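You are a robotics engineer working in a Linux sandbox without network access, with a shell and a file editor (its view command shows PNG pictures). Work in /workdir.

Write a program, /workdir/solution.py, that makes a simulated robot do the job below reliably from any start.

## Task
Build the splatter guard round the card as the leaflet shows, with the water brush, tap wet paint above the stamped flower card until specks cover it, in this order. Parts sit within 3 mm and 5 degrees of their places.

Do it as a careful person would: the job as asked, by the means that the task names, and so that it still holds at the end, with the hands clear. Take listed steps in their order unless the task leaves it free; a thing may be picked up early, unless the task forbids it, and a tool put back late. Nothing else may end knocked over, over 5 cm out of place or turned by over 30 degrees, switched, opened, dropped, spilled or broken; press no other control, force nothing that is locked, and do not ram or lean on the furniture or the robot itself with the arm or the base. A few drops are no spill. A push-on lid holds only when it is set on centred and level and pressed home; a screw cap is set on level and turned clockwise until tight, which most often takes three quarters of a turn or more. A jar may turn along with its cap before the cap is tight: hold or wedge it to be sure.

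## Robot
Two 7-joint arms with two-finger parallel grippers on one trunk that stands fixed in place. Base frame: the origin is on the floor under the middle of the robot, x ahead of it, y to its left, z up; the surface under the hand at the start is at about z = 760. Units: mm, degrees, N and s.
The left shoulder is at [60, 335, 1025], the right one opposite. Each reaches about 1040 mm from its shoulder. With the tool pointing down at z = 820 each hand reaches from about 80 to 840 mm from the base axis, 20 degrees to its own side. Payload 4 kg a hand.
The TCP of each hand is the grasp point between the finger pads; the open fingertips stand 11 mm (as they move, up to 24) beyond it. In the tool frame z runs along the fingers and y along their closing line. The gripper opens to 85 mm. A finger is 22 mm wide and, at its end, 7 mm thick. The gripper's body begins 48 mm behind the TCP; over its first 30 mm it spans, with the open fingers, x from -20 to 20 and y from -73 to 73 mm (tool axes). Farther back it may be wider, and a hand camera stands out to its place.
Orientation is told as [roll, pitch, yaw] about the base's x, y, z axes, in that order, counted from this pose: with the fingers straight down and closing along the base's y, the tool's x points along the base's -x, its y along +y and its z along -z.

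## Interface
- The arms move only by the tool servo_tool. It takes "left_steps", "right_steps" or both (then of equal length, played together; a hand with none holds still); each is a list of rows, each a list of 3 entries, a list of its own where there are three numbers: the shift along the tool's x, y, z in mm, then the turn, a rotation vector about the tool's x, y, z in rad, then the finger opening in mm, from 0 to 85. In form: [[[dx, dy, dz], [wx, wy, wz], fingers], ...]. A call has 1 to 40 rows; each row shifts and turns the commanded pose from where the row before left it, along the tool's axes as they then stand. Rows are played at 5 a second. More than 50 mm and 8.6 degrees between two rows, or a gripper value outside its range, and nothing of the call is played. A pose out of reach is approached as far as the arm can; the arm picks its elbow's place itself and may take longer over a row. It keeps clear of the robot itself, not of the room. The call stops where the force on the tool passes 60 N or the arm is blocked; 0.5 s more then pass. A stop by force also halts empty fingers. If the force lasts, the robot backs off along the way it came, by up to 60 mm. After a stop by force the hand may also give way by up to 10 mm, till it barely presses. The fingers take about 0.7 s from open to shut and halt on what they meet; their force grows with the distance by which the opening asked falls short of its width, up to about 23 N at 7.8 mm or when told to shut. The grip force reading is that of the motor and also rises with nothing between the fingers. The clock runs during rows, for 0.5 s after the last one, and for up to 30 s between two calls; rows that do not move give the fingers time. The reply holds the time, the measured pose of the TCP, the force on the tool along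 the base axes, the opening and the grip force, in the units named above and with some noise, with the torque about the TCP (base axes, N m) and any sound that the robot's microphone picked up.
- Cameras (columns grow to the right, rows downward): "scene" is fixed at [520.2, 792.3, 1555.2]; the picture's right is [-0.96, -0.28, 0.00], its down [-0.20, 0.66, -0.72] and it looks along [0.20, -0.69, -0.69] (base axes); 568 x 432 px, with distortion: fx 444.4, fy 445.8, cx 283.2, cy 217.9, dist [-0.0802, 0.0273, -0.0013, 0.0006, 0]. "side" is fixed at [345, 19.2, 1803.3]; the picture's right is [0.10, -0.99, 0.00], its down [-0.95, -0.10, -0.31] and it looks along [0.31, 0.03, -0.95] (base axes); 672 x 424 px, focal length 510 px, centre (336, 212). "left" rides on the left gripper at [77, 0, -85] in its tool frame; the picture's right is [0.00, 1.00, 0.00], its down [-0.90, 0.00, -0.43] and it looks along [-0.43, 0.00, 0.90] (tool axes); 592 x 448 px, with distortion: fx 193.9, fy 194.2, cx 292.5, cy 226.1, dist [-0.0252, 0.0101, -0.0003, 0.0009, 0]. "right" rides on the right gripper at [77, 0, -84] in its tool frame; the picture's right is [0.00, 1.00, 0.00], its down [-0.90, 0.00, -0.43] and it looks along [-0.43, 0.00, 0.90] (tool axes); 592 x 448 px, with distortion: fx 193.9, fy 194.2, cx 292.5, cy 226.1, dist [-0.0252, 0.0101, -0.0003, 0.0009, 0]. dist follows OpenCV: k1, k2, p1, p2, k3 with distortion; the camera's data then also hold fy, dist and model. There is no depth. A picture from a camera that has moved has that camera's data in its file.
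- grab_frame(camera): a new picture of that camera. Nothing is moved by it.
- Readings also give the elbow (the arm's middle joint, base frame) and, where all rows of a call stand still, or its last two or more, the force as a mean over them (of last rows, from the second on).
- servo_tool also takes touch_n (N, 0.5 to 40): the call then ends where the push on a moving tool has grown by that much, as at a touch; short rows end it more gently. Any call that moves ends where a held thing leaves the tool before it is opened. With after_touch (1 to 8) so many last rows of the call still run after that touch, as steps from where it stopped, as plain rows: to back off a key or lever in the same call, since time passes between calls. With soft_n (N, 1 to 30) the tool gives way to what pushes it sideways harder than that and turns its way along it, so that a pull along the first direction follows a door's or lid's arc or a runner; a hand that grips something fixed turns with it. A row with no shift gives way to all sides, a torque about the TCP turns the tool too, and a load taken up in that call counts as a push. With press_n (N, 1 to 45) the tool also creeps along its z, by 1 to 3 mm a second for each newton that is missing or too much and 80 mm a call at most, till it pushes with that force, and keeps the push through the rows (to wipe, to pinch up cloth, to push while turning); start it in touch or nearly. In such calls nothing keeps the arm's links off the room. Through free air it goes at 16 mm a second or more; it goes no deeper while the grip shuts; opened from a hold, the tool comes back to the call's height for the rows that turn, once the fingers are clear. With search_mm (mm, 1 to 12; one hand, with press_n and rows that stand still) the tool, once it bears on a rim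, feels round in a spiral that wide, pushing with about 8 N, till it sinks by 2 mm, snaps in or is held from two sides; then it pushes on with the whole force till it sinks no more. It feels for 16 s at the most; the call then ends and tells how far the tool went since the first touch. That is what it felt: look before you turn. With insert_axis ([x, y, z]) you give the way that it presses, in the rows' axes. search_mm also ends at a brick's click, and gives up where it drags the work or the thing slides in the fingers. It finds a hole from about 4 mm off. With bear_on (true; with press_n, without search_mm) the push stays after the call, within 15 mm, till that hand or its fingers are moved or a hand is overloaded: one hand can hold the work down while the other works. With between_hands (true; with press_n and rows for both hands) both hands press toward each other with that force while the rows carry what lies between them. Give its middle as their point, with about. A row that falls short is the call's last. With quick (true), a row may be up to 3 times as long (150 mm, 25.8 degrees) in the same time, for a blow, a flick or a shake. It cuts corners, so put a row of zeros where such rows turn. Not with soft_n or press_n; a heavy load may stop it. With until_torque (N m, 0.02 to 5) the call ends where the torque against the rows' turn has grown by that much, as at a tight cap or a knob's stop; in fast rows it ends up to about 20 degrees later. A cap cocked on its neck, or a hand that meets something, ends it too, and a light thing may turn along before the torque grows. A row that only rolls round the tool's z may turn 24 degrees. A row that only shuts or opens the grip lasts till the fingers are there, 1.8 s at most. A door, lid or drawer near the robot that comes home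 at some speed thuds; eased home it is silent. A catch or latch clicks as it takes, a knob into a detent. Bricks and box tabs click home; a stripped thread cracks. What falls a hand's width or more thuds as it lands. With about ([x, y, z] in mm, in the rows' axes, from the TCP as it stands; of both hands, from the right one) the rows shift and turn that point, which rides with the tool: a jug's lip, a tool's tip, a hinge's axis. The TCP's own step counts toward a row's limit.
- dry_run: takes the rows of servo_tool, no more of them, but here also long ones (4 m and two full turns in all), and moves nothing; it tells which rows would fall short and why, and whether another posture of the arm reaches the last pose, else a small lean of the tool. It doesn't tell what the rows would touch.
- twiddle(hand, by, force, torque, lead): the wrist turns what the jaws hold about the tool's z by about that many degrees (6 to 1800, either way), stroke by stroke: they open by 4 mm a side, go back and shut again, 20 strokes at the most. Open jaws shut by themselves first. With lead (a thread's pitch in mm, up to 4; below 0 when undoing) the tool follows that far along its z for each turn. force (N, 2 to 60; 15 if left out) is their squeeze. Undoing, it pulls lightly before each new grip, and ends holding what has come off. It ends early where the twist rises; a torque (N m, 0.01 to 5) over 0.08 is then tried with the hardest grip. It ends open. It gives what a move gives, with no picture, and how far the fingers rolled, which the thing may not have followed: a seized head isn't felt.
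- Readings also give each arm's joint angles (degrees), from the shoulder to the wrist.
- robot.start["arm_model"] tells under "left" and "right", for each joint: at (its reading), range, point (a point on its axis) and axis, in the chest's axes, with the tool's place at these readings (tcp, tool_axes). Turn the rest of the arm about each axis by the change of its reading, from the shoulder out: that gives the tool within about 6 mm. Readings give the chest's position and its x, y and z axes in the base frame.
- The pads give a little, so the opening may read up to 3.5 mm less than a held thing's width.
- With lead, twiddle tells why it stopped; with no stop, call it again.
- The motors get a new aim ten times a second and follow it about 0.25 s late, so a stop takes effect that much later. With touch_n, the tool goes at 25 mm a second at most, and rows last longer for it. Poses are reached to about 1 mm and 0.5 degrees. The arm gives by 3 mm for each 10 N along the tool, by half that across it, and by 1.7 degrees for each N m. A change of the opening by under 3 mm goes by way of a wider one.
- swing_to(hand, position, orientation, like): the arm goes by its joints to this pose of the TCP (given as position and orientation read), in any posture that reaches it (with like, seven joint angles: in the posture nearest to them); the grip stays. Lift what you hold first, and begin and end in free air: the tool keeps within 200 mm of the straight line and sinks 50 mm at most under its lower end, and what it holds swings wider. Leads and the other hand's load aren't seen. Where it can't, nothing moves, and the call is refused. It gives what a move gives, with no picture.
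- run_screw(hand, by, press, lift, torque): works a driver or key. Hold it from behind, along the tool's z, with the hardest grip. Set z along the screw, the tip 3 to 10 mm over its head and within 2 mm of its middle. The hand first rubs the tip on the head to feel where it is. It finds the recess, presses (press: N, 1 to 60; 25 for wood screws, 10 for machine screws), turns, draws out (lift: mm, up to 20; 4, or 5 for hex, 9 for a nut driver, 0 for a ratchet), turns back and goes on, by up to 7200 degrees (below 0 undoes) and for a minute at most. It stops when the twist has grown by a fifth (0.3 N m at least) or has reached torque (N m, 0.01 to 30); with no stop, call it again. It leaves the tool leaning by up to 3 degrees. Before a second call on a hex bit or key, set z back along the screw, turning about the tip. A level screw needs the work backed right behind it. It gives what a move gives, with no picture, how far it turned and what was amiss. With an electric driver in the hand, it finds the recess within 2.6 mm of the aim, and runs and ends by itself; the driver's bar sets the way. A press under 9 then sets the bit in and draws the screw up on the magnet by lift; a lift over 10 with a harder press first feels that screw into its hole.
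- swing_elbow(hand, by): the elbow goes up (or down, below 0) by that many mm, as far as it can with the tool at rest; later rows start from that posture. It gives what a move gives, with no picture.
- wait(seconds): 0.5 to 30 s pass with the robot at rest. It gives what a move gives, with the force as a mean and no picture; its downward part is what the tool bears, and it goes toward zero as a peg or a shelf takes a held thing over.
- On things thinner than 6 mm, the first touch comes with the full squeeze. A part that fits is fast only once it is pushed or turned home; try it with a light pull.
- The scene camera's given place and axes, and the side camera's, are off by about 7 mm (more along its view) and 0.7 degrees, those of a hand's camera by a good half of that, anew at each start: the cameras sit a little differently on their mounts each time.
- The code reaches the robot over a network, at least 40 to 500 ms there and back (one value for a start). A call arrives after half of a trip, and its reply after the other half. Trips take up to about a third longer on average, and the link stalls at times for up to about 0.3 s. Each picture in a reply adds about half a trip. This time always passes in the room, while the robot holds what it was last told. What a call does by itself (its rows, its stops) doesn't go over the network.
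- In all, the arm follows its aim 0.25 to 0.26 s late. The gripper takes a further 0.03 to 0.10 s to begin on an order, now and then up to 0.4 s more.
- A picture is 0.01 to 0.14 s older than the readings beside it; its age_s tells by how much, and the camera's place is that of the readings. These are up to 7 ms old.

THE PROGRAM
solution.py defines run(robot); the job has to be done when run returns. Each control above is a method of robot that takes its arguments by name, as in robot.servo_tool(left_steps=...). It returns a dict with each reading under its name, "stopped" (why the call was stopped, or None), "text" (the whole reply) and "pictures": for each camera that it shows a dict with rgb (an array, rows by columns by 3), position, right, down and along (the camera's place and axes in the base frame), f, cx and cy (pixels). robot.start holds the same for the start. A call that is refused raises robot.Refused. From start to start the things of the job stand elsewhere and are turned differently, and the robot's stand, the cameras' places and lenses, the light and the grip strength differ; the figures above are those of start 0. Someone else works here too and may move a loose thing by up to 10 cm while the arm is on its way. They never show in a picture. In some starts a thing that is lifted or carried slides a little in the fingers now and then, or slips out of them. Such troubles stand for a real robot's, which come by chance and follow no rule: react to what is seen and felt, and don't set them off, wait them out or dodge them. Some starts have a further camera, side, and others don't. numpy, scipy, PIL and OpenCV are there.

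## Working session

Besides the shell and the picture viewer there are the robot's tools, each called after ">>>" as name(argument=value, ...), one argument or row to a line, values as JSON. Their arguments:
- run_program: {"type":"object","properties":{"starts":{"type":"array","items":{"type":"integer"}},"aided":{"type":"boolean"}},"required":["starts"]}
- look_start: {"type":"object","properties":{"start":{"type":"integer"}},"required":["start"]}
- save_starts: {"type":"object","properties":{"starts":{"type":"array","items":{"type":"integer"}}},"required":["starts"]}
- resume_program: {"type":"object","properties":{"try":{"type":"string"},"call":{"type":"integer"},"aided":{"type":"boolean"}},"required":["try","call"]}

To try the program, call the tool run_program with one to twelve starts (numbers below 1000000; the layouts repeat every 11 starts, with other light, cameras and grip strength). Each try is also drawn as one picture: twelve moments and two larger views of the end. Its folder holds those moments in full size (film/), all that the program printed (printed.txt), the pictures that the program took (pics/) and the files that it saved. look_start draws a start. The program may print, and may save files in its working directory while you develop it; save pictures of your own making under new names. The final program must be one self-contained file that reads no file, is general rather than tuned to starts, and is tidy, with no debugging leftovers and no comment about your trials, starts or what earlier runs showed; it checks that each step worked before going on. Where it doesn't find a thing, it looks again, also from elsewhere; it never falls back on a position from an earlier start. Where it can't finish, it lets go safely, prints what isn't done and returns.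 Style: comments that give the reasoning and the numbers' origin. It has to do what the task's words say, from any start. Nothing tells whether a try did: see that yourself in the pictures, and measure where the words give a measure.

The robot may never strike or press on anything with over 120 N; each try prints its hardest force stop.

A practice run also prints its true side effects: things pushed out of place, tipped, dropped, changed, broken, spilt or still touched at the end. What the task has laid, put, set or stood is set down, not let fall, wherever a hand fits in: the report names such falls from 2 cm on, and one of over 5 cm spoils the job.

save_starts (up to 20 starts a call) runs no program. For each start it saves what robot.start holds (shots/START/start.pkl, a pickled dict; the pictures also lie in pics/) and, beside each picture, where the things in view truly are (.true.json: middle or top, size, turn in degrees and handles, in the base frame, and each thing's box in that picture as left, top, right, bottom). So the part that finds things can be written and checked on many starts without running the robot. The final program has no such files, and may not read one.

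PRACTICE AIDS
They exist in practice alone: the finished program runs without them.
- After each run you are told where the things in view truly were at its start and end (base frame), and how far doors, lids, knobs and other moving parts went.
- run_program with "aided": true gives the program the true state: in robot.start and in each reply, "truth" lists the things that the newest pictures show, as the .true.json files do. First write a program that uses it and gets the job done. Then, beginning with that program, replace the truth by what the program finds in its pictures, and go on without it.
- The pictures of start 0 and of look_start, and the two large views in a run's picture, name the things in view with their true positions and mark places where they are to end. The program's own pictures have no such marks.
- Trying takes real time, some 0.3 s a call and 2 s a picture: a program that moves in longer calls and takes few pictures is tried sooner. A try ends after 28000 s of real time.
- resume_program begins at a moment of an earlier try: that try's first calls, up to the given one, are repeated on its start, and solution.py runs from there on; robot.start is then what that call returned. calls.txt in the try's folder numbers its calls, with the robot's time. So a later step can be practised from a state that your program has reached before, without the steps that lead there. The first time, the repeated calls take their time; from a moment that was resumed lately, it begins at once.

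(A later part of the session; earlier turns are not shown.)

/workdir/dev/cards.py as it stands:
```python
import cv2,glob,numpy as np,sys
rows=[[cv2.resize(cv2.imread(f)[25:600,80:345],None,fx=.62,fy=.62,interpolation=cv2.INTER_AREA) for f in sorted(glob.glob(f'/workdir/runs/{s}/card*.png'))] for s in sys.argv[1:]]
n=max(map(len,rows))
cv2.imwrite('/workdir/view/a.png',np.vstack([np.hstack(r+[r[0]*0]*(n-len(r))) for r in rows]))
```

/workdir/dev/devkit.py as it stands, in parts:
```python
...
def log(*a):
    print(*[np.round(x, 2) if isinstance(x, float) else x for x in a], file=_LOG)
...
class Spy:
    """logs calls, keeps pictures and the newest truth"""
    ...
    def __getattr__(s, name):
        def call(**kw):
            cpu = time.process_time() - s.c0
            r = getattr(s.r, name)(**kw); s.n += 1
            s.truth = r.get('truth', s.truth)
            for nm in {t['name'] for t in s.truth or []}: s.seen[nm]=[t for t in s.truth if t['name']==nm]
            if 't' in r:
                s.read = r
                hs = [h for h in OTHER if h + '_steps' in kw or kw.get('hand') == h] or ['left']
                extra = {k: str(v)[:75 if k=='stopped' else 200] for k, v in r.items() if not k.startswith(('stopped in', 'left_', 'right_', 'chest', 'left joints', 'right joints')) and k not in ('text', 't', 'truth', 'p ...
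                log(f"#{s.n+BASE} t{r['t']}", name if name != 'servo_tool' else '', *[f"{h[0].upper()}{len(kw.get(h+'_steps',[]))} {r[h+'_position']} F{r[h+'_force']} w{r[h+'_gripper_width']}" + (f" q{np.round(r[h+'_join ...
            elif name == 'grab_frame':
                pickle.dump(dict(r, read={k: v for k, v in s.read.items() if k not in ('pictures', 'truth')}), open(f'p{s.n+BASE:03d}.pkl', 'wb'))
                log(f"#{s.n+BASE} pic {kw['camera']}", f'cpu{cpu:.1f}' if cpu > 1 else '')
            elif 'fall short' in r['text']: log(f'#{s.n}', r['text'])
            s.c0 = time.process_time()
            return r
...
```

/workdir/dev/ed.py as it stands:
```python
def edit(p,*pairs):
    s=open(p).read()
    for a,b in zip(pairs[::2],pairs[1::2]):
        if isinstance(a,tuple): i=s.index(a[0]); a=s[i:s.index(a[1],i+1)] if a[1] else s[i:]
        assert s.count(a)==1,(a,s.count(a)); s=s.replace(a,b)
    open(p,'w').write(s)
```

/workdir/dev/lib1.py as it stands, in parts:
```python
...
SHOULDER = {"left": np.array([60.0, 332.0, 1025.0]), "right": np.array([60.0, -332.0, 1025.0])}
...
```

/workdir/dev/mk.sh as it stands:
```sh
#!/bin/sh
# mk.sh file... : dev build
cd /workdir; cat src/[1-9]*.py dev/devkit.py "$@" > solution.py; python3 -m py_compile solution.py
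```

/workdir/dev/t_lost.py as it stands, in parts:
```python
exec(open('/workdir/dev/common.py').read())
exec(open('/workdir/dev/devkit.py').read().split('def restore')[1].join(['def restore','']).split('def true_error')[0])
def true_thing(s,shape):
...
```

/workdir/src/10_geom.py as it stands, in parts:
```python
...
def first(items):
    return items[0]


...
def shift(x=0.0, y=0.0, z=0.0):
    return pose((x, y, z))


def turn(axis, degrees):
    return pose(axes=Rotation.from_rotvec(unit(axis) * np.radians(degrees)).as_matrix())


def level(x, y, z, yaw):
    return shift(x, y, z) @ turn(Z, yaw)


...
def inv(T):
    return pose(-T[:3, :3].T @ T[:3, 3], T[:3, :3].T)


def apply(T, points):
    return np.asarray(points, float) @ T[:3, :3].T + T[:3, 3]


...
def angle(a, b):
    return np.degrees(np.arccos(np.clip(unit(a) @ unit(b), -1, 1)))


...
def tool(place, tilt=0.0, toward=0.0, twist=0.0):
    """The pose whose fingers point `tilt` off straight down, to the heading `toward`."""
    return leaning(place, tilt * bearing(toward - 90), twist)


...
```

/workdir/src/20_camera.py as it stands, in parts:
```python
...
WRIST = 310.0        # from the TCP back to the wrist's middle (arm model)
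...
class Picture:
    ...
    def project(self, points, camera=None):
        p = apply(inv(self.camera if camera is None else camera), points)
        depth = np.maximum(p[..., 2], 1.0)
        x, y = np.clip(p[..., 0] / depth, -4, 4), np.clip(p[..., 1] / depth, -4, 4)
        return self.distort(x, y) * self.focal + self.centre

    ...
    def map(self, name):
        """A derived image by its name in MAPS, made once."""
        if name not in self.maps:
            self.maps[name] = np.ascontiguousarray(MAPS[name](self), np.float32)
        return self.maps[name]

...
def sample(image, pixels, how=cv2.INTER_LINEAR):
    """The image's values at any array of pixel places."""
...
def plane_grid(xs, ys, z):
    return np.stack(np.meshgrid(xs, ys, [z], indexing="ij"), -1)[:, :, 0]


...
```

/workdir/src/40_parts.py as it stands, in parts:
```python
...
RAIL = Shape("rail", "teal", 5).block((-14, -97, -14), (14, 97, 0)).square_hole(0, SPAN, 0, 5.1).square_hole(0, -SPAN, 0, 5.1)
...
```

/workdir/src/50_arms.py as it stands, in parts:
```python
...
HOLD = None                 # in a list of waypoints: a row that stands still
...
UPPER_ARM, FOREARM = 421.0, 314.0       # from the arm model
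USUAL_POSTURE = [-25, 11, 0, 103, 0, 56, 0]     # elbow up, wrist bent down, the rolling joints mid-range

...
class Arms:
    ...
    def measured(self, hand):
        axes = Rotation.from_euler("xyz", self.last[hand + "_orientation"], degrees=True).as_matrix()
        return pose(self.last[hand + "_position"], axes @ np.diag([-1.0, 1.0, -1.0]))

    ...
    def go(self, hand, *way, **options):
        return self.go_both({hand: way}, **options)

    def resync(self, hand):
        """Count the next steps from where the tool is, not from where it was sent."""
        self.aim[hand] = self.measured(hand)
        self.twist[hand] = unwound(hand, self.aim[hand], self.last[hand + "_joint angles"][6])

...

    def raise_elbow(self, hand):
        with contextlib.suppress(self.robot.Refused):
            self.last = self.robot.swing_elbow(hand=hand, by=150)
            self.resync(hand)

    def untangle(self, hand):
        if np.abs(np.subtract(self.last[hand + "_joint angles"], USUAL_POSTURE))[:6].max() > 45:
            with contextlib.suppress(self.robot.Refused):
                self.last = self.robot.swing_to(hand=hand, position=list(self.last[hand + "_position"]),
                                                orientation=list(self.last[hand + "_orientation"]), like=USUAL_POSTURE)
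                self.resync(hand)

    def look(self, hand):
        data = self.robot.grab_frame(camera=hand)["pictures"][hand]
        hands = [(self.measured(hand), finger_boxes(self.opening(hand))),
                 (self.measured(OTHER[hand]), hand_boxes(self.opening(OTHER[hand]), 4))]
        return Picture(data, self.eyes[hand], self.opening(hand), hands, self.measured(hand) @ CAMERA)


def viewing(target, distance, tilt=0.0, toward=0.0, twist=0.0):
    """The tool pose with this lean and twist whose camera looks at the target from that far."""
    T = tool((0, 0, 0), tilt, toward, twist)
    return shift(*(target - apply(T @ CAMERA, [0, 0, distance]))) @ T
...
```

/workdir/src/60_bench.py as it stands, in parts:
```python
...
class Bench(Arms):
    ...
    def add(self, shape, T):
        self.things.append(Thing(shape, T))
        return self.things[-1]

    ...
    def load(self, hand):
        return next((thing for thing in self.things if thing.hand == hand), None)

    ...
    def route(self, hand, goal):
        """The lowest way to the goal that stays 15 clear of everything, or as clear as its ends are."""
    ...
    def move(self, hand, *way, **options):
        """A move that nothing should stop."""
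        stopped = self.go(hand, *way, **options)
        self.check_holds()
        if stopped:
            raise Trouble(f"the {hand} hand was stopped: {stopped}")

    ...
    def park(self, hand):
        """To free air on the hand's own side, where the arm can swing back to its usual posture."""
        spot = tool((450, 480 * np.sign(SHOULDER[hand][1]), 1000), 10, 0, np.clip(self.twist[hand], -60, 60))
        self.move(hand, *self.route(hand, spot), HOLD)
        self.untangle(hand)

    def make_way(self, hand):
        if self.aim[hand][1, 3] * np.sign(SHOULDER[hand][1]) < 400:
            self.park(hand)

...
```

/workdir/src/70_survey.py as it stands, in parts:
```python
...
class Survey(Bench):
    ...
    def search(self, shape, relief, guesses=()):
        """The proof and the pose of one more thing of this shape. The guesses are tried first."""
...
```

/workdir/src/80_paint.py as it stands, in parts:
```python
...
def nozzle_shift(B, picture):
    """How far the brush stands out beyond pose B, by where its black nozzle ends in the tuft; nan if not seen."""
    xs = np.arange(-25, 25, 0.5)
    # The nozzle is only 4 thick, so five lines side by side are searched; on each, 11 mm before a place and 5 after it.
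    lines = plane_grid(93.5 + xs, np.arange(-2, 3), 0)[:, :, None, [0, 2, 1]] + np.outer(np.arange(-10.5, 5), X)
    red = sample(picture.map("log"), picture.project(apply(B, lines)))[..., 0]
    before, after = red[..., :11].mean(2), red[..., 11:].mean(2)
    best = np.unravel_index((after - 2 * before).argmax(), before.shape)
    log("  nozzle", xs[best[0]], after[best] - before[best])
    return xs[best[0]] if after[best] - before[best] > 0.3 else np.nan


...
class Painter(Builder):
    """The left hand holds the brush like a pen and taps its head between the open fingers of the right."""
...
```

```bash
cd /workdir && python3 - <<'EOF'
exec(open('dev/ed.py').read())
edit('src/80_paint.py',('    xs = np.arange(-25, 25, 0.5)\n    # The nozzle','else np.nan\n'),'''    xs = np.arange(-25, 25, 0.5)
    # The nozzle is only 4 thick, so five lines side by side are searched for 11 mm of black, then 5 of pink or white.
    lines = plane_grid(93.5 + xs, np.arange(-2, 3), 0)[:, :, None, [0, 2, 1]] + np.outer(np.arange(-11.5, 6), X)
    pink = sample(picture.map("log"), picture.project(apply(B, lines))) @ [2, -1, 0]
    nozzle, tuft = pink[..., :11].max(2), pink[..., -5:].min(2)
    best = np.unravel_index((tuft - 1.5 * nozzle - 0.01 * np.abs(xs)[:, None]).argmax(), tuft.shape)
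    log("  nozzle", xs[best[0]], tuft[best] - nozzle[best])
    return xs[best[0]] if tuft[best] - nozzle[best] > 0.5 else np.nan
''')
EOF
cat dev/ed.py; sed -n 22,40p src/80_paint.py
python3 - <<'EOF'
import re
s=open('/workdir/dev/devkit.py').read()
s=s.replace("            r = getattr(s.r, name)(**kw); s.n += 1\n","            try: r = getattr(s.r, name)(**kw)\n            except s.Refused as e: log('REFUSED',name,e); raise\n            s.n += 1\n")
open('/workdir/dev/devkit.py','w').write(s)
EOF
sed -n 160,170p runs/067_start122/calls.txt | cut -c1-200
cat > dev/main_u.py <<'EOF'
import traceback
def run(robot):
    j=Painter(Spy(robot)); q=lambda: log('q',np.round(j.last['left_joint angles']),j.last['left_elbow'],j.last['left_position'])
    q(); j.untangle('left'); q()
    for k in range(3):
        j.raise_elbow('left'); q(); j.untangle('left'); q()
EOF
dev/mk.sh dev/main_u.py
```

```text
def edit(p,*pairs):
    s=open(p).read()
    for a,b in zip(pairs[::2],pairs[1::2]):
        if isinstance(a,tuple): i=s.index(a[0]); a=s[i:s.index(a[1],i+1)] if a[1] else s[i:]
        assert s.count(a)==1,(a,s.count(a)); s=s.replace(a,b)
    open(p,'w').write(s)
def fork(x):
    """The right hand round the brush's head, one finger above it and one below."""
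    return jaws((x, 0, 0), Y, -Z) @ shift(z=4)


def nozzle_shift(B, picture):
    """How far the brush stands out beyond pose B, by where its black nozzle ends in the tuft; nan if not seen."""
    xs = np.arange(-25, 25, 0.5)
    # The nozzle is only 4 thick, so five lines side by side are searched for 11 mm of black, then 5 of pink or white.
    lines = plane_grid(93.5 + xs, np.arange(-2, 3), 0)[:, :, None, [0, 2, 1]] + np.outer(np.arange(-11.5, 6), X)
    pink = sample(picture.map("log"), picture.project(apply(B, lines))) @ [2, -1, 0]
    nozzle, tuft = pink[..., :11].max(2), pink[..., -5:].min(2)
    best = np.unravel_index((tuft - 1.5 * nozzle - 0.01 * np.abs(xs)[:, None]).argmax(), tuft.shape)
    log("  nozzle", xs[best[0]], tuft[best] - nozzle[best])
    return xs[best[0]] if tuft[best] - nozzle[best] > 0.5 else np.nan
else np.nan


def spray(aim):
160 306.9 s servo_tool
161 309.1 s servo_tool
162 311.8 s servo_tool
163 312.9 s swing_elbow
164 313.8 s servo_tool
165 316.2 s servo_tool
166 318.9 s servo_tool  File "solution.py", line 1969
    else np.nan
    ^^^^
SyntaxError: invalid syntax
```

```bash
cd /workdir && sed -i '/^else np.nan$/d' src/80_paint.py && dev/mk.sh dev/main_u.py
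```

```text
(no output)
```

>>> resume_program(
  try="067_start122",
  call=165,
  aided=true,
)

```text
start 122: the program ran to its end; ended at 321 s after 7 calls; force stops 0; side effects: none; picture: runs/068_start122/film.png
truly, at the start (base frame, mm): grooved post middle [741.0, -101.0, 774.0], turned -85.0 degrees; long guard panel middle [596.0, 8.0, 805.0], turned 0.0 degrees; grooved post middle [607.0, -244.0, 801.0], turned 145.0 degrees; long guard panel middle [595.0, -30.0, 805.0], turned 0.0 degrees; short guard panel middle [591.0, -68.0, 798.0], turned 0.0 degrees; wooden guard brace middle [591.0, -158.0, 774.0], turned 0.0 degrees; wooden tapping rod middle [591.0, -193.0, 786.0], turned -90.0 degrees; water brush middle [610.0, 116.0, 770.0], turned 90.0 degrees; stamped flower card middle [643.0, 278.0, 763.0], its own corners [[535.0, 322.0, 763.0], [536.0, 233.0, 763.0], [752.0, 235.0, 763.0], [751.0, 323.0, 763.0]], 100% lying open; water brush head middle [540.0, 116.0, 770.0], turned 90.0 degrees; small project board middle [591.0, -92.0, 773.0], turned -90.0 degrees; cutting mat middle [701.0, 350.0, 761.0], turned -90.0 degrees; green guard rail middle [776.0, 279.0, 770.0], turned -90.0 degrees; splatter guard leaflet middle [884.0, 360.0, 902.0], turned -90.0 degrees; porcelain palette middle [620.0, 535.0, 771.0], turned -55.0 degrees
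truly, at the end (base frame, mm): grooved post middle [741.0, -101.0, 774.0], turned -85.0 degrees; long guard panel middle [596.0, 8.0, 805.0], turned 0.0 degrees; grooved post middle [607.0, -244.0, 801.0], turned 145.0 degrees; long guard panel middle [595.0, -30.0, 805.0], turned 0.0 degrees; short guard panel middle [591.0, -68.0, 798.0], turned 0.0 degrees; wooden guard brace middle [591.0, -158.0, 774.0], turned 0.0 degrees; wooden tapping rod middle [591.0, -193.0, 786.0], turned -90.0 degrees; water brush middle [457.0, 481.0, 977.0], turned 130.0 degrees; stamped flower card middle [643.0, 278.0, 763.0], its own corners [[535.0, 322.0, 763.0], [536.0, 233.0, 763.0], [752.0, 235.0, 763.0], [751.0, 323.0, 763.0]], 100% lying open; water brush head middle [470.0, 481.0, 909.0], turned 130.0 degrees; water brush tuft middle [475.0, 481.0, 878.0], turned to 0.0 degrees (shut 0.0, open 65.0); cutting mat middle [701.0, 350.0, 761.0], turned -90.0 degrees; green guard rail middle [776.0, 279.0, 770.0], turned -90.0 degrees; porcelain palette middle [620.0, 535.0, 771.0], turned -55.0 degrees; splatter guard leaflet middle [884.0, 360.0, 902.0], turned -90.0 degrees; brush cover middle [856.0, 94.0, 771.0], turned 20.0 degrees
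truly, parts that move: heat tool switch slides from 0 (shut) to 8 (open) mm: 0 at the start, 0 to 0 on the way, 0 at the end; water brush tuft turns from 0 (shut) to 65 (open) degrees: 0 at the start, 0 to 0 on the way, 0 at the end
```

```bash
cd /workdir && cat runs/068*/log.txt | cut -c1-400
```

```text
q [ -67.   68. -119.  102. -112. -104.  158.] [197.0, 693.9, 1188.0] [450.9, 481.7, 1000.5]
REFUSED swing_to it found no way there; nothing moved
q [ -67.   68. -119.  102. -112. -104.  158.] [197.0, 693.9, 1188.0] [450.9, 481.7, 1000.5]
#1 t318.3 swing_elbow L0 [450.5, 482.2, 999.6] F[-0.3, -0.3, 0.4] w13.2 {'by': 150.0}  
q [ -76.   46.  -96.  102. -130.  -77.  175.] [117.7, 620.5, 1322.8] [450.5, 482.2, 999.6]
REFUSED swing_to it found no way there; nothing moved
q [ -76.   46.  -96.  102. -130.  -77.  175.] [117.7, 620.5, 1322.8] [450.5, 482.2, 999.6]
#2 t319.6 swing_elbow L0 [450.5, 482.0, 999.4] F[-0.5, 0.2, -1.0] w13.2 {'by': 150.0} {'left hand out of reach, approached as far as the arm can': 'row 1'} 
q [ -76.   46.  -96.  102. -130.  -77.  175.] [115.9, 619.9, 1324.8] [450.5, 482.0, 999.4]
REFUSED swing_to it found no way there; nothing moved
q [ -76.   46.  -96.  102. -130.  -77.  175.] [115.9, 619.9, 1324.8] [450.5, 482.0, 999.4]
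#3 t320.8 swing_elbow L0 [450.5, 482.0, 999.5] F[-0.7, 0.5, -0.2] w13.2 {'by': 150.0} {'left hand out of reach, approached as far as the arm can': 'row 1'} 
q [ -76.   46.  -96.  102. -130.  -77.  175.] [118.8, 619.9, 1323.4] [450.5, 482.0, 999.5]
REFUSED swing_to it found no way there; nothing moved
q [ -76.   46.  -96.  102. -130.  -77.  175.] [118.8, 619.9, 1323.4] [450.5, 482.0, 999.5]
```

```bash
cd /workdir && python3 - <<'EOF'
exec(open('dev/ed.py').read())
edit('src/50_arms.py',('    def untangle(self, hand):','    def look('),'''    def untangle(self, hand):
        """Swing the arm back to its usual posture. A wrist that is the wrong way round has to be straightened first."""
        goal = {name: list(self.last[f"{hand}_{name}"]) for name in ("position", "orientation")}
        for straighten in (False, True):
            if np.abs(np.subtract(self.last[hand + "_joint angles"], USUAL_POSTURE))[:6].max() < 45:
                return
            if straighten:
                self.raise_elbow(hand)
                T = self.aim[hand] @ shift(z=-WRIST)
                forearm = apply(inv(T), self.last[hand + "_elbow"]) * -1
                self.go(hand, T @ turn(np.cross(Z, forearm), angle(Z, forearm)) @ shift(z=WRIST), HOLD)
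            with contextlib.suppress(self.robot.Refused):
                self.last = self.robot.swing_to(hand=hand, like=USUAL_POSTURE, **goal)
                self.resync(hand)
                return

''')
EOF
cat > dev/main_u.py <<'EOF'
import traceback
def run(robot):
    j=Painter(Spy(robot)); q=lambda: log('q',np.round(j.last['left_joint angles']),j.last['left_elbow'],j.last['left_position'])
    j.order['left']=11.4
    q(); j.untangle('left'); q()
EOF
dev/mk.sh dev/main_u.py
```

```text
(no output)
```

>>> resume_program(
  try="067_start122",
  call=165,
  aided=true,
)

```text
start 122: the program ran to its end; ended at 322 s after 4 calls; force stops 0; side effects: none; picture: runs/069_start122/film.png
truly, at the start (base frame, mm): grooved post middle [741.0, -101.0, 774.0], turned -85.0 degrees; long guard panel middle [596.0, 8.0, 805.0], turned 0.0 degrees; grooved post middle [607.0, -244.0, 801.0], turned 145.0 degrees; long guard panel middle [595.0, -30.0, 805.0], turned 0.0 degrees; short guard panel middle [591.0, -68.0, 798.0], turned 0.0 degrees; wooden guard brace middle [591.0, -158.0, 774.0], turned 0.0 degrees; wooden tapping rod middle [591.0, -193.0, 786.0], turned -90.0 degrees; water brush middle [610.0, 116.0, 770.0], turned 90.0 degrees; stamped flower card middle [643.0, 278.0, 763.0], its own corners [[535.0, 322.0, 763.0], [536.0, 233.0, 763.0], [752.0, 235.0, 763.0], [751.0, 323.0, 763.0]], 100% lying open; water brush head middle [540.0, 116.0, 770.0], turned 90.0 degrees; small project board middle [591.0, -92.0, 773.0], turned -90.0 degrees; cutting mat middle [701.0, 350.0, 761.0], turned -90.0 degrees; green guard rail middle [776.0, 279.0, 770.0], turned -90.0 degrees; splatter guard leaflet middle [884.0, 360.0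, 902.0], turned -90.0 degrees; porcelain palette middle [620.0, 535.0, 771.0], turned -55.0 degrees
truly, at the end (base frame, mm): grooved post middle [741.0, -101.0, 774.0], turned -85.0 degrees; long guard panel middle [596.0, 8.0, 805.0], turned 0.0 degrees; grooved post middle [607.0, -244.0, 801.0], turned 145.0 degrees; long guard panel middle [595.0, -30.0, 805.0], turned 0.0 degrees; short guard panel middle [591.0, -68.0, 798.0], turned 0.0 degrees; wooden guard brace middle [591.0, -158.0, 774.0], turned 0.0 degrees; wooden tapping rod middle [591.0, -193.0, 786.0], turned -90.0 degrees; water brush middle [696.0, 333.0, 1289.0], turned 70.0 degrees; stamped flower card middle [643.0, 278.0, 763.0], its own corners [[535.0, 322.0, 763.0], [536.0, 233.0, 763.0], [752.0, 235.0, 763.0], [751.0, 323.0, 763.0]], 100% lying open; water brush head middle [759.0, 303.0, 1286.0], turned 70.0 degrees; cutting mat middle [701.0, 350.0, 761.0], turned -90.0 degrees; green guard rail middle [776.0, 279.0, 770.0], turned -90.0 degrees; splatter guard leaflet middle [884.0, 360.0, 902.0], turned -90.0 degrees; porcelain palette middle [620.0, 535.0, 771.0], turned -55.0 degrees; brush cover middle [856.0, 94.0, 771.0], turned 20.0 degrees; black lamp head middle [905.0, 42.0, 1188.0], turned to -0.0 degrees (shut 0.0, open 35.0)
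truly, parts that move: black lamp head turns from 0 (shut) to 35 (open) degrees: -0 at the start, -0 to -0 on the way, -0 at the end
```

```bash
cd /workdir && cat runs/069*/log.txt | cut -c1-400; grep -hE " L2[0-9] .*w1[23]" runs/067*/log.txt runs/065*/log.txt| grep -oE "\[[0-9., ]+\] F|q\[.*\] e[0-9]+" | paste - - | head -60
```

```text
q [ -67.   68. -119.  102. -112. -104.  158.] [197.0, 693.9, 1188.0] [450.9, 481.7, 1000.5]
REFUSED swing_to it found no way there; nothing moved
#1 t318.3 swing_elbow L0 [450.5, 482.2, 999.6] F[-0.3, -0.3, 0.4] w13.2 {'by': 150.0}  
#2 t321.4  L11 [675.0, 343.7, 1287.0] F[-0.3, -0.4, -0.5] w13.2 q[-71, 61, -112, 102, -81, -21, 138] e1231   
REFUSED swing_to it found no way there; nothing moved
q [ -71.   61. -112.  102.  -81.  -21.  138.] [167.5, 680.8, 1231.1] [675.0, 343.7, 1287.0]
[649.9, 559.8, 910.5] F	q[-27, 34, 5, 102, -71, 23, 92] e1372
[649.1, 560.0, 913.1] F	q[-27, 34, 6, 102, -71, 23, 93] e1375
[648.6, 561.7, 910.6] F	q[-25, 34, 9, 102, -74, 25, 95] e1370
[550.2, 559.6, 911.6] F	q[-55, 28, -23, 117, -71, 13, 105] e1395
[546.8, 558.9, 911.7] F	q[-79, 42, -61, 117, -104, -12, 146] e1342
[552.7, 458.9, 911.2] F	q[-18, 22, 7, 127, -109, 18, 128] e1416
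[549.4, 459.2, 912.1] F	q[-21, 21, 4, 127, -108, 18, 128] e1418
[550.6, 459.9, 912.7] F	q[-25, 21, -1, 127, -108, 16, 128] e1414
[600.1, 509.6, 912.4] F	q[-47, 30, -27, 114, -70, 5, 96] e1390
[598.5, 459.3, 910.6] F	q[-22, 26, -2, 119, -100, 13, 117] e1405
[603.8, 450.5, 911.8] F	q[-22, 26, -4, 119, -103, 11, 118] e1403
[606.9, 449.0, 912.7] F	q[-25, 26, -9, 118, -103, 8, 120] e1404
[651.2, 559.7, 910.0] F	q[-45, 36, -22, 101, -34, 12, 62] e1366
[648.0, 559.4, 913.3] F	q[-48, 36, -25, 102, -30, 10, 59] e1363
[647.2, 560.4, 913.3] F	q[-49, 37, -27, 102, -26, 10, 56] e1361
[651.1, 560.7, 911.6] F	q[-48, 37, -27, 101, -23, 10, 53] e1360
[650.7, 558.2, 914.4] F	q[-47, 37, -26, 100, -21, 12, 50] e1363
[649.2, 560.3, 911.8] F	q[-50, 38, -29, 102, -18, 9, 48] e1361
[650.1, 559.9, 911.9] F	q[-50, 38, -29, 101, -14, 10, 44] e1358
[550.7, 560.3, 910.8] F	q[-61, 30, -31, 116, -58, 9, 94] e1392
[550.9, 559.8, 912.8] F	q[-60, 30, -30, 116, -61, 10, 96] e1396
[552.1, 558.3, 911.6] F	q[-56, 29, -25, 117, -69, 12, 103] e1395
[557.3, 560.1, 902.8] F	q[-57, 31, -26, 117, -82, 11, 116] e1390
[549.7, 559.8, 913.5] F	q[-54, 28, -20, 118, -78, 15, 112] e1397
[550.3, 557.9, 911.5] F	q[-52, 28, -20, 117, -74, 14, 106] e1397
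[551.0, 459.5, 911.8] F	q[-19, 21, 7, 127, -107, 19, 127] e1417
[550.8, 460.2, 909.5] F	q[-29, 22, -7, 126, -113, 13, 133] e1416
[551.0, 460.3, 909.6] F	q[-34, 23, -12, 126, -119, 12, 140] e1413
[552.4, 459.9, 910.8] F	q[-7, 22, 21, 127, -105, 24, 123] e1414
[549.2, 460.6, 911.3] F	q[-8, 22, 21, 127, -104, 24, 122] e1410
[548.4, 460.0, 912.6] F	q[-8, 22, 21, 128, -107, 24, 125] e1414
[556.5, 460.4, 903.9] F	q[-10, 24, 18, 127, -108, 24, 126] e1412
[500.2, 31.0, 885.1] F	q[-2, 52, -4, 108, -82, 68, 138] e1287
[549.3, 507.3, 912.1] F	q[-63, 30, -42, 122, -38, -1, 69] e1391
[550.1, 509.3, 911.7] F	q[-61, 30, -41, 121, -32, 0, 62] e1393
[551.5, 508.4, 912.0] F	q[-62, 30, -42, 122, -37, -1, 68] e1389
[548.4, 509.2, 912.0] F	q[-65, 32, -46, 123, -43, -3, 75] e1386
[533.0, 509.7, 930.4] F	q[-68, 27, -45, 123, -36, 2, 68] e1401
[548.7, 509.2, 913.2] F	q[-63, 30, -42, 122, -33, 0, 64] e1388
[549.3, 510.6, 913.4] F	q[-63, 30, -42, 122, -30, 0, 61] e1391
[601.1, 458.8, 912.5] F	q[-7, 26, 19, 119, -97, 22, 111] e1402
[601.1, 459.1, 910.6] F	q[-6, 26, 20, 120, -100, 23, 114] e1403
[601.0, 460.8, 912.1] F	q[-2, 27, 25, 120, -99, 25, 112] e1400
[600.3, 460.1, 911.6] F	q[0, 27, 28, 119, -96, 26, 109] e1398
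[497.1, 33.8, 864.9] F	q[4, 54, 6, 108, -86, 75, 142] e1270
[551.2, 459.9, 910.6] F	q[-15, 22, 11, 127, -106, 20, 124] e1420
[549.1, 459.5, 911.5] F	q[-13, 21, 14, 127, -103, 21, 121] e1414
[550.4, 459.6, 913.1] F	q[-32, 22, -10, 127, -116, 13, 136] e1416
[549.2, 459.6, 911.6] F	q[-34, 22, -13, 126, -115, 11, 136] e1413
[550.2, 460.2, 910.7] F	q[-7, 22, 22, 128, -107, 25, 125] e1413
[549.9, 458.9, 910.4] F	q[-9, 22, 20, 128, -105, 24, 123] e1416
[540.2, 459.5, 924.0] F	q[-7, 19, 22, 128, -99, 23, 117] e1420
[498.9, 32.4, 884.3] F	q[1, 51, 0, 108, -83, 70, 138] e1288
```

```bash
cd /workdir && python3 - <<'EOF'
exec(open('dev/ed.py').read())
edit('src/50_arms.py',('    def untangle(self, hand):','    def look('),'''    def untangle(self, hand):
        """Swing the arm back to its usual posture; returns whether it could."""
        if np.abs(np.subtract(self.last[hand + "_joint angles"], USUAL_POSTURE))[:6].max() > 45:
            try:
                self.last = self.robot.swing_to(hand=hand, position=list(self.last[hand + "_position"]),
                                                orientation=list(self.last[hand + "_orientation"]), like=USUAL_POSTURE)
            except self.robot.Refused:
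                return False
            self.resync(hand)
        return True

''')
edit('src/60_bench.py',('        spot = tool((450, 480 *','    def make_way'),'''        side = np.sign(SHOULDER[hand][1])
        # A wrist that is the wrong way round can only be turned over where it is straight, as at the second spot.
        for ahead, tilt in ((450, 10), (550, 45)):
            spot = tool((ahead, 480 * side, 1000), tilt, 15 * side, np.clip(self.twist[hand], -60, 60))
            self.move(hand, *self.route(hand, spot), HOLD)
            if self.untangle(hand):
                return
            self.raise_elbow(hand)

''')
EOF
cat > dev/main_u.py <<'EOF'
import traceback
def run(robot):
    j=Painter(Spy(robot)); q=lambda: log('q',np.round(j.last['left_joint angles']),j.last['left_elbow'],j.last['left_position'])
    j.order['left']=11.4; j.home=level(776,279,777,0); j.add(RAIL,j.home)
    q(); j.park('left'); q(); j.park('left'); q()
EOF
dev/mk.sh dev/main_u.py
```

```text
(no output)
```

>>> resume_program(
  try="067_start122",
  call=165,
  aided=true,
)

```text
start 122: the program ran to its end; ended at 336 s after 12 calls; force stops 0; side effects: none; picture: runs/070_start122/film.png
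truly, at the start (base frame, mm): grooved post middle [741.0, -101.0, 774.0], turned -85.0 degrees; long guard panel middle [596.0, 8.0, 805.0], turned 0.0 degrees; grooved post middle [607.0, -244.0, 801.0], turned 145.0 degrees; long guard panel middle [595.0, -30.0, 805.0], turned 0.0 degrees; short guard panel middle [591.0, -68.0, 798.0], turned 0.0 degrees; wooden guard brace middle [591.0, -158.0, 774.0], turned 0.0 degrees; wooden tapping rod middle [591.0, -193.0, 786.0], turned -90.0 degrees; water brush middle [610.0, 116.0, 770.0], turned 90.0 degrees; stamped flower card middle [643.0, 278.0, 763.0], its own corners [[535.0, 322.0, 763.0], [536.0, 233.0, 763.0], [752.0, 235.0, 763.0], [751.0, 323.0, 763.0]], 100% lying open; water brush head middle [540.0, 116.0, 770.0], turned 90.0 degrees; small project board middle [591.0, -92.0, 773.0], turned -90.0 degrees; cutting mat middle [701.0, 350.0, 761.0], turned -90.0 degrees; green guard rail middle [776.0, 279.0, 770.0], turned -90.0 degrees; splatter guard leaflet middle [884.0, 360.0, 902.0], turned -90.0 degrees; porcelain palette middle [620.0, 535.0, 771.0], turned -55.0 degrees
truly, at the end (base frame, mm): grooved post middle [741.0, -101.0, 774.0], turned -85.0 degrees; long guard panel middle [596.0, 8.0, 805.0], turned 0.0 degrees; grooved post middle [607.0, -244.0, 801.0], turned 145.0 degrees; long guard panel middle [595.0, -30.0, 805.0], turned 0.0 degrees; short guard panel middle [591.0, -68.0, 798.0], turned 0.0 degrees; wooden guard brace middle [591.0, -158.0, 774.0], turned 0.0 degrees; wooden tapping rod middle [591.0, -193.0, 786.0], turned -90.0 degrees; water brush middle [567.0, 483.0, 987.0], turned 124.0 degrees; stamped flower card middle [643.0, 278.0, 763.0], its own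 corners [[535.0, 322.0, 763.0], [536.0, 233.0, 763.0], [752.0, 235.0, 763.0], [751.0, 323.0, 763.0]], 100% lying open; water brush head middle [615.0, 496.0, 938.0], turned 124.0 degrees; cutting mat middle [701.0, 350.0, 761.0], turned -90.0 degrees; porcelain palette middle [620.0, 535.0, 771.0], turned -55.0 degrees; green guard rail middle [776.0, 279.0, 770.0], turned -90.0 degrees; splatter guard leaflet middle [884.0, 360.0, 902.0], turned -90.0 degrees; brush cover middle [856.0, 94.0, 771.0], turned 20.0 degrees; white lamp head middle [797.0, 734.0, 1188.0], turned to -0.0 degrees (shut 0.0, open 35.0)
truly, parts that move: white lamp head turns from 0 (shut) to 35 (open) degrees: -0 at the start, -0 to -0 on the way, -0 at the end
```

```bash
cd /workdir && cat runs/070*/log.txt | cut -c1-400
```

```text
q [ -67.   68. -119.  102. -112. -104.  158.] [197.0, 693.9, 1188.0] [450.9, 481.7, 1000.5]
#1 t317.3  L2 [449.7, 481.1, 999.6] F[-0.1, 0.0, -0.8] w13.2   
REFUSED swing_to it found no way there; nothing moved
#2 t319.5 swing_elbow L0 [450.0, 480.2, 999.5] F[0.7, 0.5, -1.1] w13.2 {'by': 150.0}  
#3 t321.6  L6 [549.0, 478.2, 999.1] F[0.1, -0.4, -1.3] w13.2   
REFUSED swing_to it found no way there; nothing moved
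#4 t324.4 swing_elbow L0 [549.1, 478.2, 998.6] F[-0.6, -0.4, -0.9] w13.2 {'by': 150.0} {'left hand out of reach, approached as far as the arm can': 'row 1'} 
q [-54.  14. -42. 124. -90.  -8. 132.] [113.2, 410.7, 1436.0] [549.1, 478.2, 998.6]
#5 t329.4  L6 [449.5, 480.7, 1000.1] F[0.0, 0.9, -0.6] w13.2   
REFUSED swing_to it found no way there; nothing moved
#6 t331.3 swing_elbow L0 [449.5, 481.2, 1000.2] F[-0.2, 0.2, -0.3] w13.2 {'by': 150.0} {'left hand out of reach, approached as far as the arm can': 'row 1'} 
#7 t333.3  L6 [549.2, 480.7, 1001.7] F[0.4, -0.4, 0.2] w13.2   
REFUSED swing_to it found no way there; nothing moved
#8 t335.9 swing_elbow L0 [549.1, 480.6, 1001.7] F[0.2, 0.7, 0.3] w13.2 {'by': 150.0} {'left hand out of reach, approached as far as the arm can': 'row 1'} 
q [-58.  14. -46. 124. -96.  -9. 138.] [107.6, 417.3, 1434.2] [549.1, 480.6, 1001.7]
```

```bash
cd /workdir && python3 - <<'EOF'
exec(open('dev/ed.py').read())
edit('src/60_bench.py',('        side = np.sign(SHOULDER[hand][1])\n        # A wrist','    def make_way'),'''        side, twist = np.sign(SHOULDER[hand][1]), np.clip(self.twist[hand], -60, 60)
        spot = tool((450, 480 * side, 1000), 10, 0, twist)
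        self.move(hand, *self.route(hand, spot), HOLD)
        if not self.untangle(hand, spot):
            # A wrist that is the wrong way round can only be turned over from where it is about straight.
            self.move(hand, *self.route(hand, tool((550, 480 * side, 1000), 45, 15 * side, twist)), HOLD)
            self.raise_elbow(hand, 400)
            self.untangle(hand, spot)

''')
edit('src/50_arms.py',('    def raise_elbow','    def look('),'''    def raise_elbow(self, hand, by=150):
        with contextlib.suppress(self.robot.Refused):
            self.last = self.robot.swing_elbow(hand=hand, by=by)
            self.resync(hand)

    def untangle(self, hand, T):
        """Swing an arm that is far from its usual posture back into it, at pose T; returns whether it could."""
        if np.abs(np.subtract(self.last[hand + "_joint angles"], USUAL_POSTURE))[:6].max() > 45:
            angles = Rotation.from_matrix(T[:3, :3] @ ZERO_AXES).as_euler("xyz", degrees=True)
            try:
                self.last = self.robot.swing_to(hand=hand, position=T[:3, 3].tolist(), orientation=angles.tolist(), like=USUAL_POSTURE)
            except self.robot.Refused:
                return False
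            self.resync(hand)
        return True

''','axes @ np.diag([-1.0, 1.0, -1.0]))','axes @ ZERO_AXES)','USUAL_POSTURE = [','ZERO_AXES = np.diag([-1.0, 1.0, -1.0])      # the tool\'s axes at orientation 0, 0, 0\nUSUAL_POSTURE = [')
EOF
dev/mk.sh dev/main_u.py
```

```text
(no output)
```

>>> resume_program(
  try="067_start122",
  call=165,
  aided=true,
)

```text
start 122: the program ran to its end; ended at 330 s after 6 calls; force stops 0; side effects: none; picture: runs/071_start122/film.png
truly, at the start (base frame, mm): grooved post middle [741.0, -101.0, 774.0], turned -85.0 degrees; long guard panel middle [596.0, 8.0, 805.0], turned 0.0 degrees; grooved post middle [607.0, -244.0, 801.0], turned 145.0 degrees; long guard panel middle [595.0, -30.0, 805.0], turned 0.0 degrees; short guard panel middle [591.0, -68.0, 798.0], turned 0.0 degrees; wooden guard brace middle [591.0, -158.0, 774.0], turned 0.0 degrees; wooden tapping rod middle [591.0, -193.0, 786.0], turned -90.0 degrees; water brush middle [610.0, 116.0, 770.0], turned 90.0 degrees; stamped flower card middle [643.0, 278.0, 763.0], its own corners [[535.0, 322.0, 763.0], [536.0, 233.0, 763.0], [752.0, 235.0, 763.0], [751.0, 323.0, 763.0]], 100% lying open; water brush head middle [540.0, 116.0, 770.0], turned 90.0 degrees; small project board middle [591.0, -92.0, 773.0], turned -90.0 degrees; cutting mat middle [701.0, 350.0, 761.0], turned -90.0 degrees; green guard rail middle [776.0, 279.0, 770.0], turned -90.0 degrees; splatter guard leaflet middle [884.0, 360.0, 902.0], turned -90.0 degrees; porcelain palette middle [620.0, 535.0, 771.0], turned -55.0 degrees
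truly, at the end (base frame, mm): grooved post middle [741.0, -101.0, 774.0], turned -85.0 degrees; long guard panel middle [596.0, 8.0, 805.0], turned 0.0 degrees; grooved post middle [607.0, -244.0, 801.0], turned 145.0 degrees; long guard panel middle [595.0, -30.0, 805.0], turned 0.0 degrees; short guard panel middle [591.0, -68.0, 798.0], turned 0.0 degrees; wooden guard brace middle [591.0, -158.0, 774.0], turned 0.0 degrees; wooden tapping rod middle [591.0, -193.0, 786.0], turned -90.0 degrees; water brush middle [457.0, 479.0, 978.0], turned 130.0 degrees; stamped flower card middle [643.0, 278.0, 763.0], its own corners [[535.0, 322.0, 763.0], [536.0, 233.0, 763.0], [752.0, 235.0, 763.0], [751.0, 323.0, 763.0]], 100% lying open; water brush head middle [469.0, 479.0, 909.0], turned 130.0 degrees; water brush tuft middle [475.0, 479.0, 878.0], turned to 0.0 degrees (shut 0.0, open 65.0); cutting mat middle [701.0, 350.0, 761.0], turned -90.0 degrees; green guard rail middle [776.0, 279.0, 770.0], turned -90.0 degrees; porcelain palette middle [620.0, 535.0, 771.0], turned -55.0 degrees; splatter guard leaflet middle [884.0, 360.0, 902.0], turned -90.0 degrees; brush cover middle [856.0, 94.0, 771.0], turned 20.0 degrees
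truly, parts that move: white lamp head turns from 0 (shut) to 35 (open) degrees: -0 at the start, -0 to -0 on the way, -0 at the end; water brush tuft turns from 0 (shut) to 65 (open) degrees: 0 at the start, 0 to 0 on the way, 0 at the end
```

```bash
cd /workdir && cat runs/071*/log.txt | cut -c1-400
```

```text
q [ -67.   68. -119.  102. -112. -104.  158.] [197.0, 693.9, 1188.0] [450.9, 481.7, 1000.5]
#1 t317.3  L2 [449.9, 480.8, 999.4] F[-0.1, 0.0, -0.8] w13.2   
REFUSED swing_to it found no way there; nothing moved
#2 t319.4  L6 [549.2, 478.5, 999.1] F[0.6, 0.3, -0.9] w13.2   
#3 t324.4 swing_elbow L0 [549.1, 478.0, 998.6] F[-0.3, 0.1, 0.7] w13.2 {'by': 400.0} {'left hand out of reach, approached as far as the arm can': 'row 1'} 
REFUSED swing_to it found no way there; nothing moved
q [-36.  11. -20. 125. -91.  -2. 131.] [118.4, 380.1, 1439.8] [549.1, 478.0, 998.6]
#4 t330.4  L6 [449.5, 480.5, 999.9] F[-0.6, -0.3, -0.9] w13.2   
q [-24.  11.   1. 104.  -5.  56.  49.] [135.2, 367.7, 1438.0] [449.5, 480.5, 999.9]
```

```bash
cd /workdir && python3 - <<'EOF'
exec(open('dev/ed.py').read())
edit('src/60_bench.py',('        if not self.untangle(hand, spot):','    def make_way'),'''        if not self.untangle(hand):
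            # A wrist that is the wrong way round rights itself if it is straightened and the elbow raised.
            self.move(hand, *self.route(hand, tool((550, 480 * side, 1000), 45, 15 * side, twist)), HOLD)
            self.raise_elbow(hand, 400)
            self.move(hand, *self.route(hand, spot), HOLD)

''')
edit('src/50_arms.py',('    def untangle','    def look('),'''    def untangle(self, hand):
        """Swing an arm that is far from its usual posture back into it; returns whether it could."""
        if np.abs(np.subtract(self.last[hand + "_joint angles"], USUAL_POSTURE))[:6].max() > 45:
            try:
                self.last = self.robot.swing_to(hand=hand, position=list(self.last[hand + "_position"]),
                                                orientation=list(self.last[hand + "_orientation"]), like=USUAL_POSTURE)
            except self.robot.Refused:
                return False
            self.resync(hand)
        return True

''','axes @ ZERO_AXES)','axes @ np.diag([-1.0, 1.0, -1.0]))','ZERO_AXES = np.diag([-1.0, 1.0, -1.0])      # the tool\'s axes at orientation 0, 0, 0\n','')
EOF
cat > dev/t_spray.py <<'EOF'
import re,glob,sys,numpy as np
from scipy import optimize
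D=[]
for R in sys.argv[1:]:
  for d in glob.glob(f'/workdir/runs/{R}*'):
    L=open(d+'/log.txt').read()
    for ax,ay,body,n in re.findall(r'ROUND \d \((-?\d+), (-?\d+)\)(.*?)#(\d+) pic right *\n  specks',L,re.S):
        h=int(re.search(r'tap pose \(.*?\) (\d+)',body)[1]); dx=float(re.search(r'before \(array\(\[ *(\S+?) *,',body)[1])+1
        D.append((np.array([int(ax)+.57*dx,int(ay)-.82*dx]),h,np.load(f'{d}/new{int(n):03d}.npy')[:,:2]))
D=[d for d in D if len(d[2])>8]; print(len(D),sum(len(d[2]) for d in D))
G=np.stack(np.meshgrid(np.arange(-100,101,4),np.arange(-38,39,4)),-1).reshape(-1,2); G=G[~((G[:,0]>66)&(G[:,1]<-10))]
def dens(p,a,v):
    q=(p-a-v[:2]); u=q[:,0]/v[2]; w=(q[:,1]-v[4]*q[:,0])/v[3]; return np.exp(-.5*(u*u+w*w))+abs(v[5])
f=lambda v:-sum(np.log(dens(p,a,v)/dens(G,a,v).sum()).sum() for a,h,p in D)
print(optimize.minimize(f,[-10,0,25,20,0,.02],method='Nelder-Mead',options=dict(maxiter=4000)).x.round(2))
EOF
python3 dev/t_spray.py 067; python3 dev/cards.py 067_start128
```

```text
14 332
[-20.74   0.12  28.52  20.5   -0.45   0.03]
```

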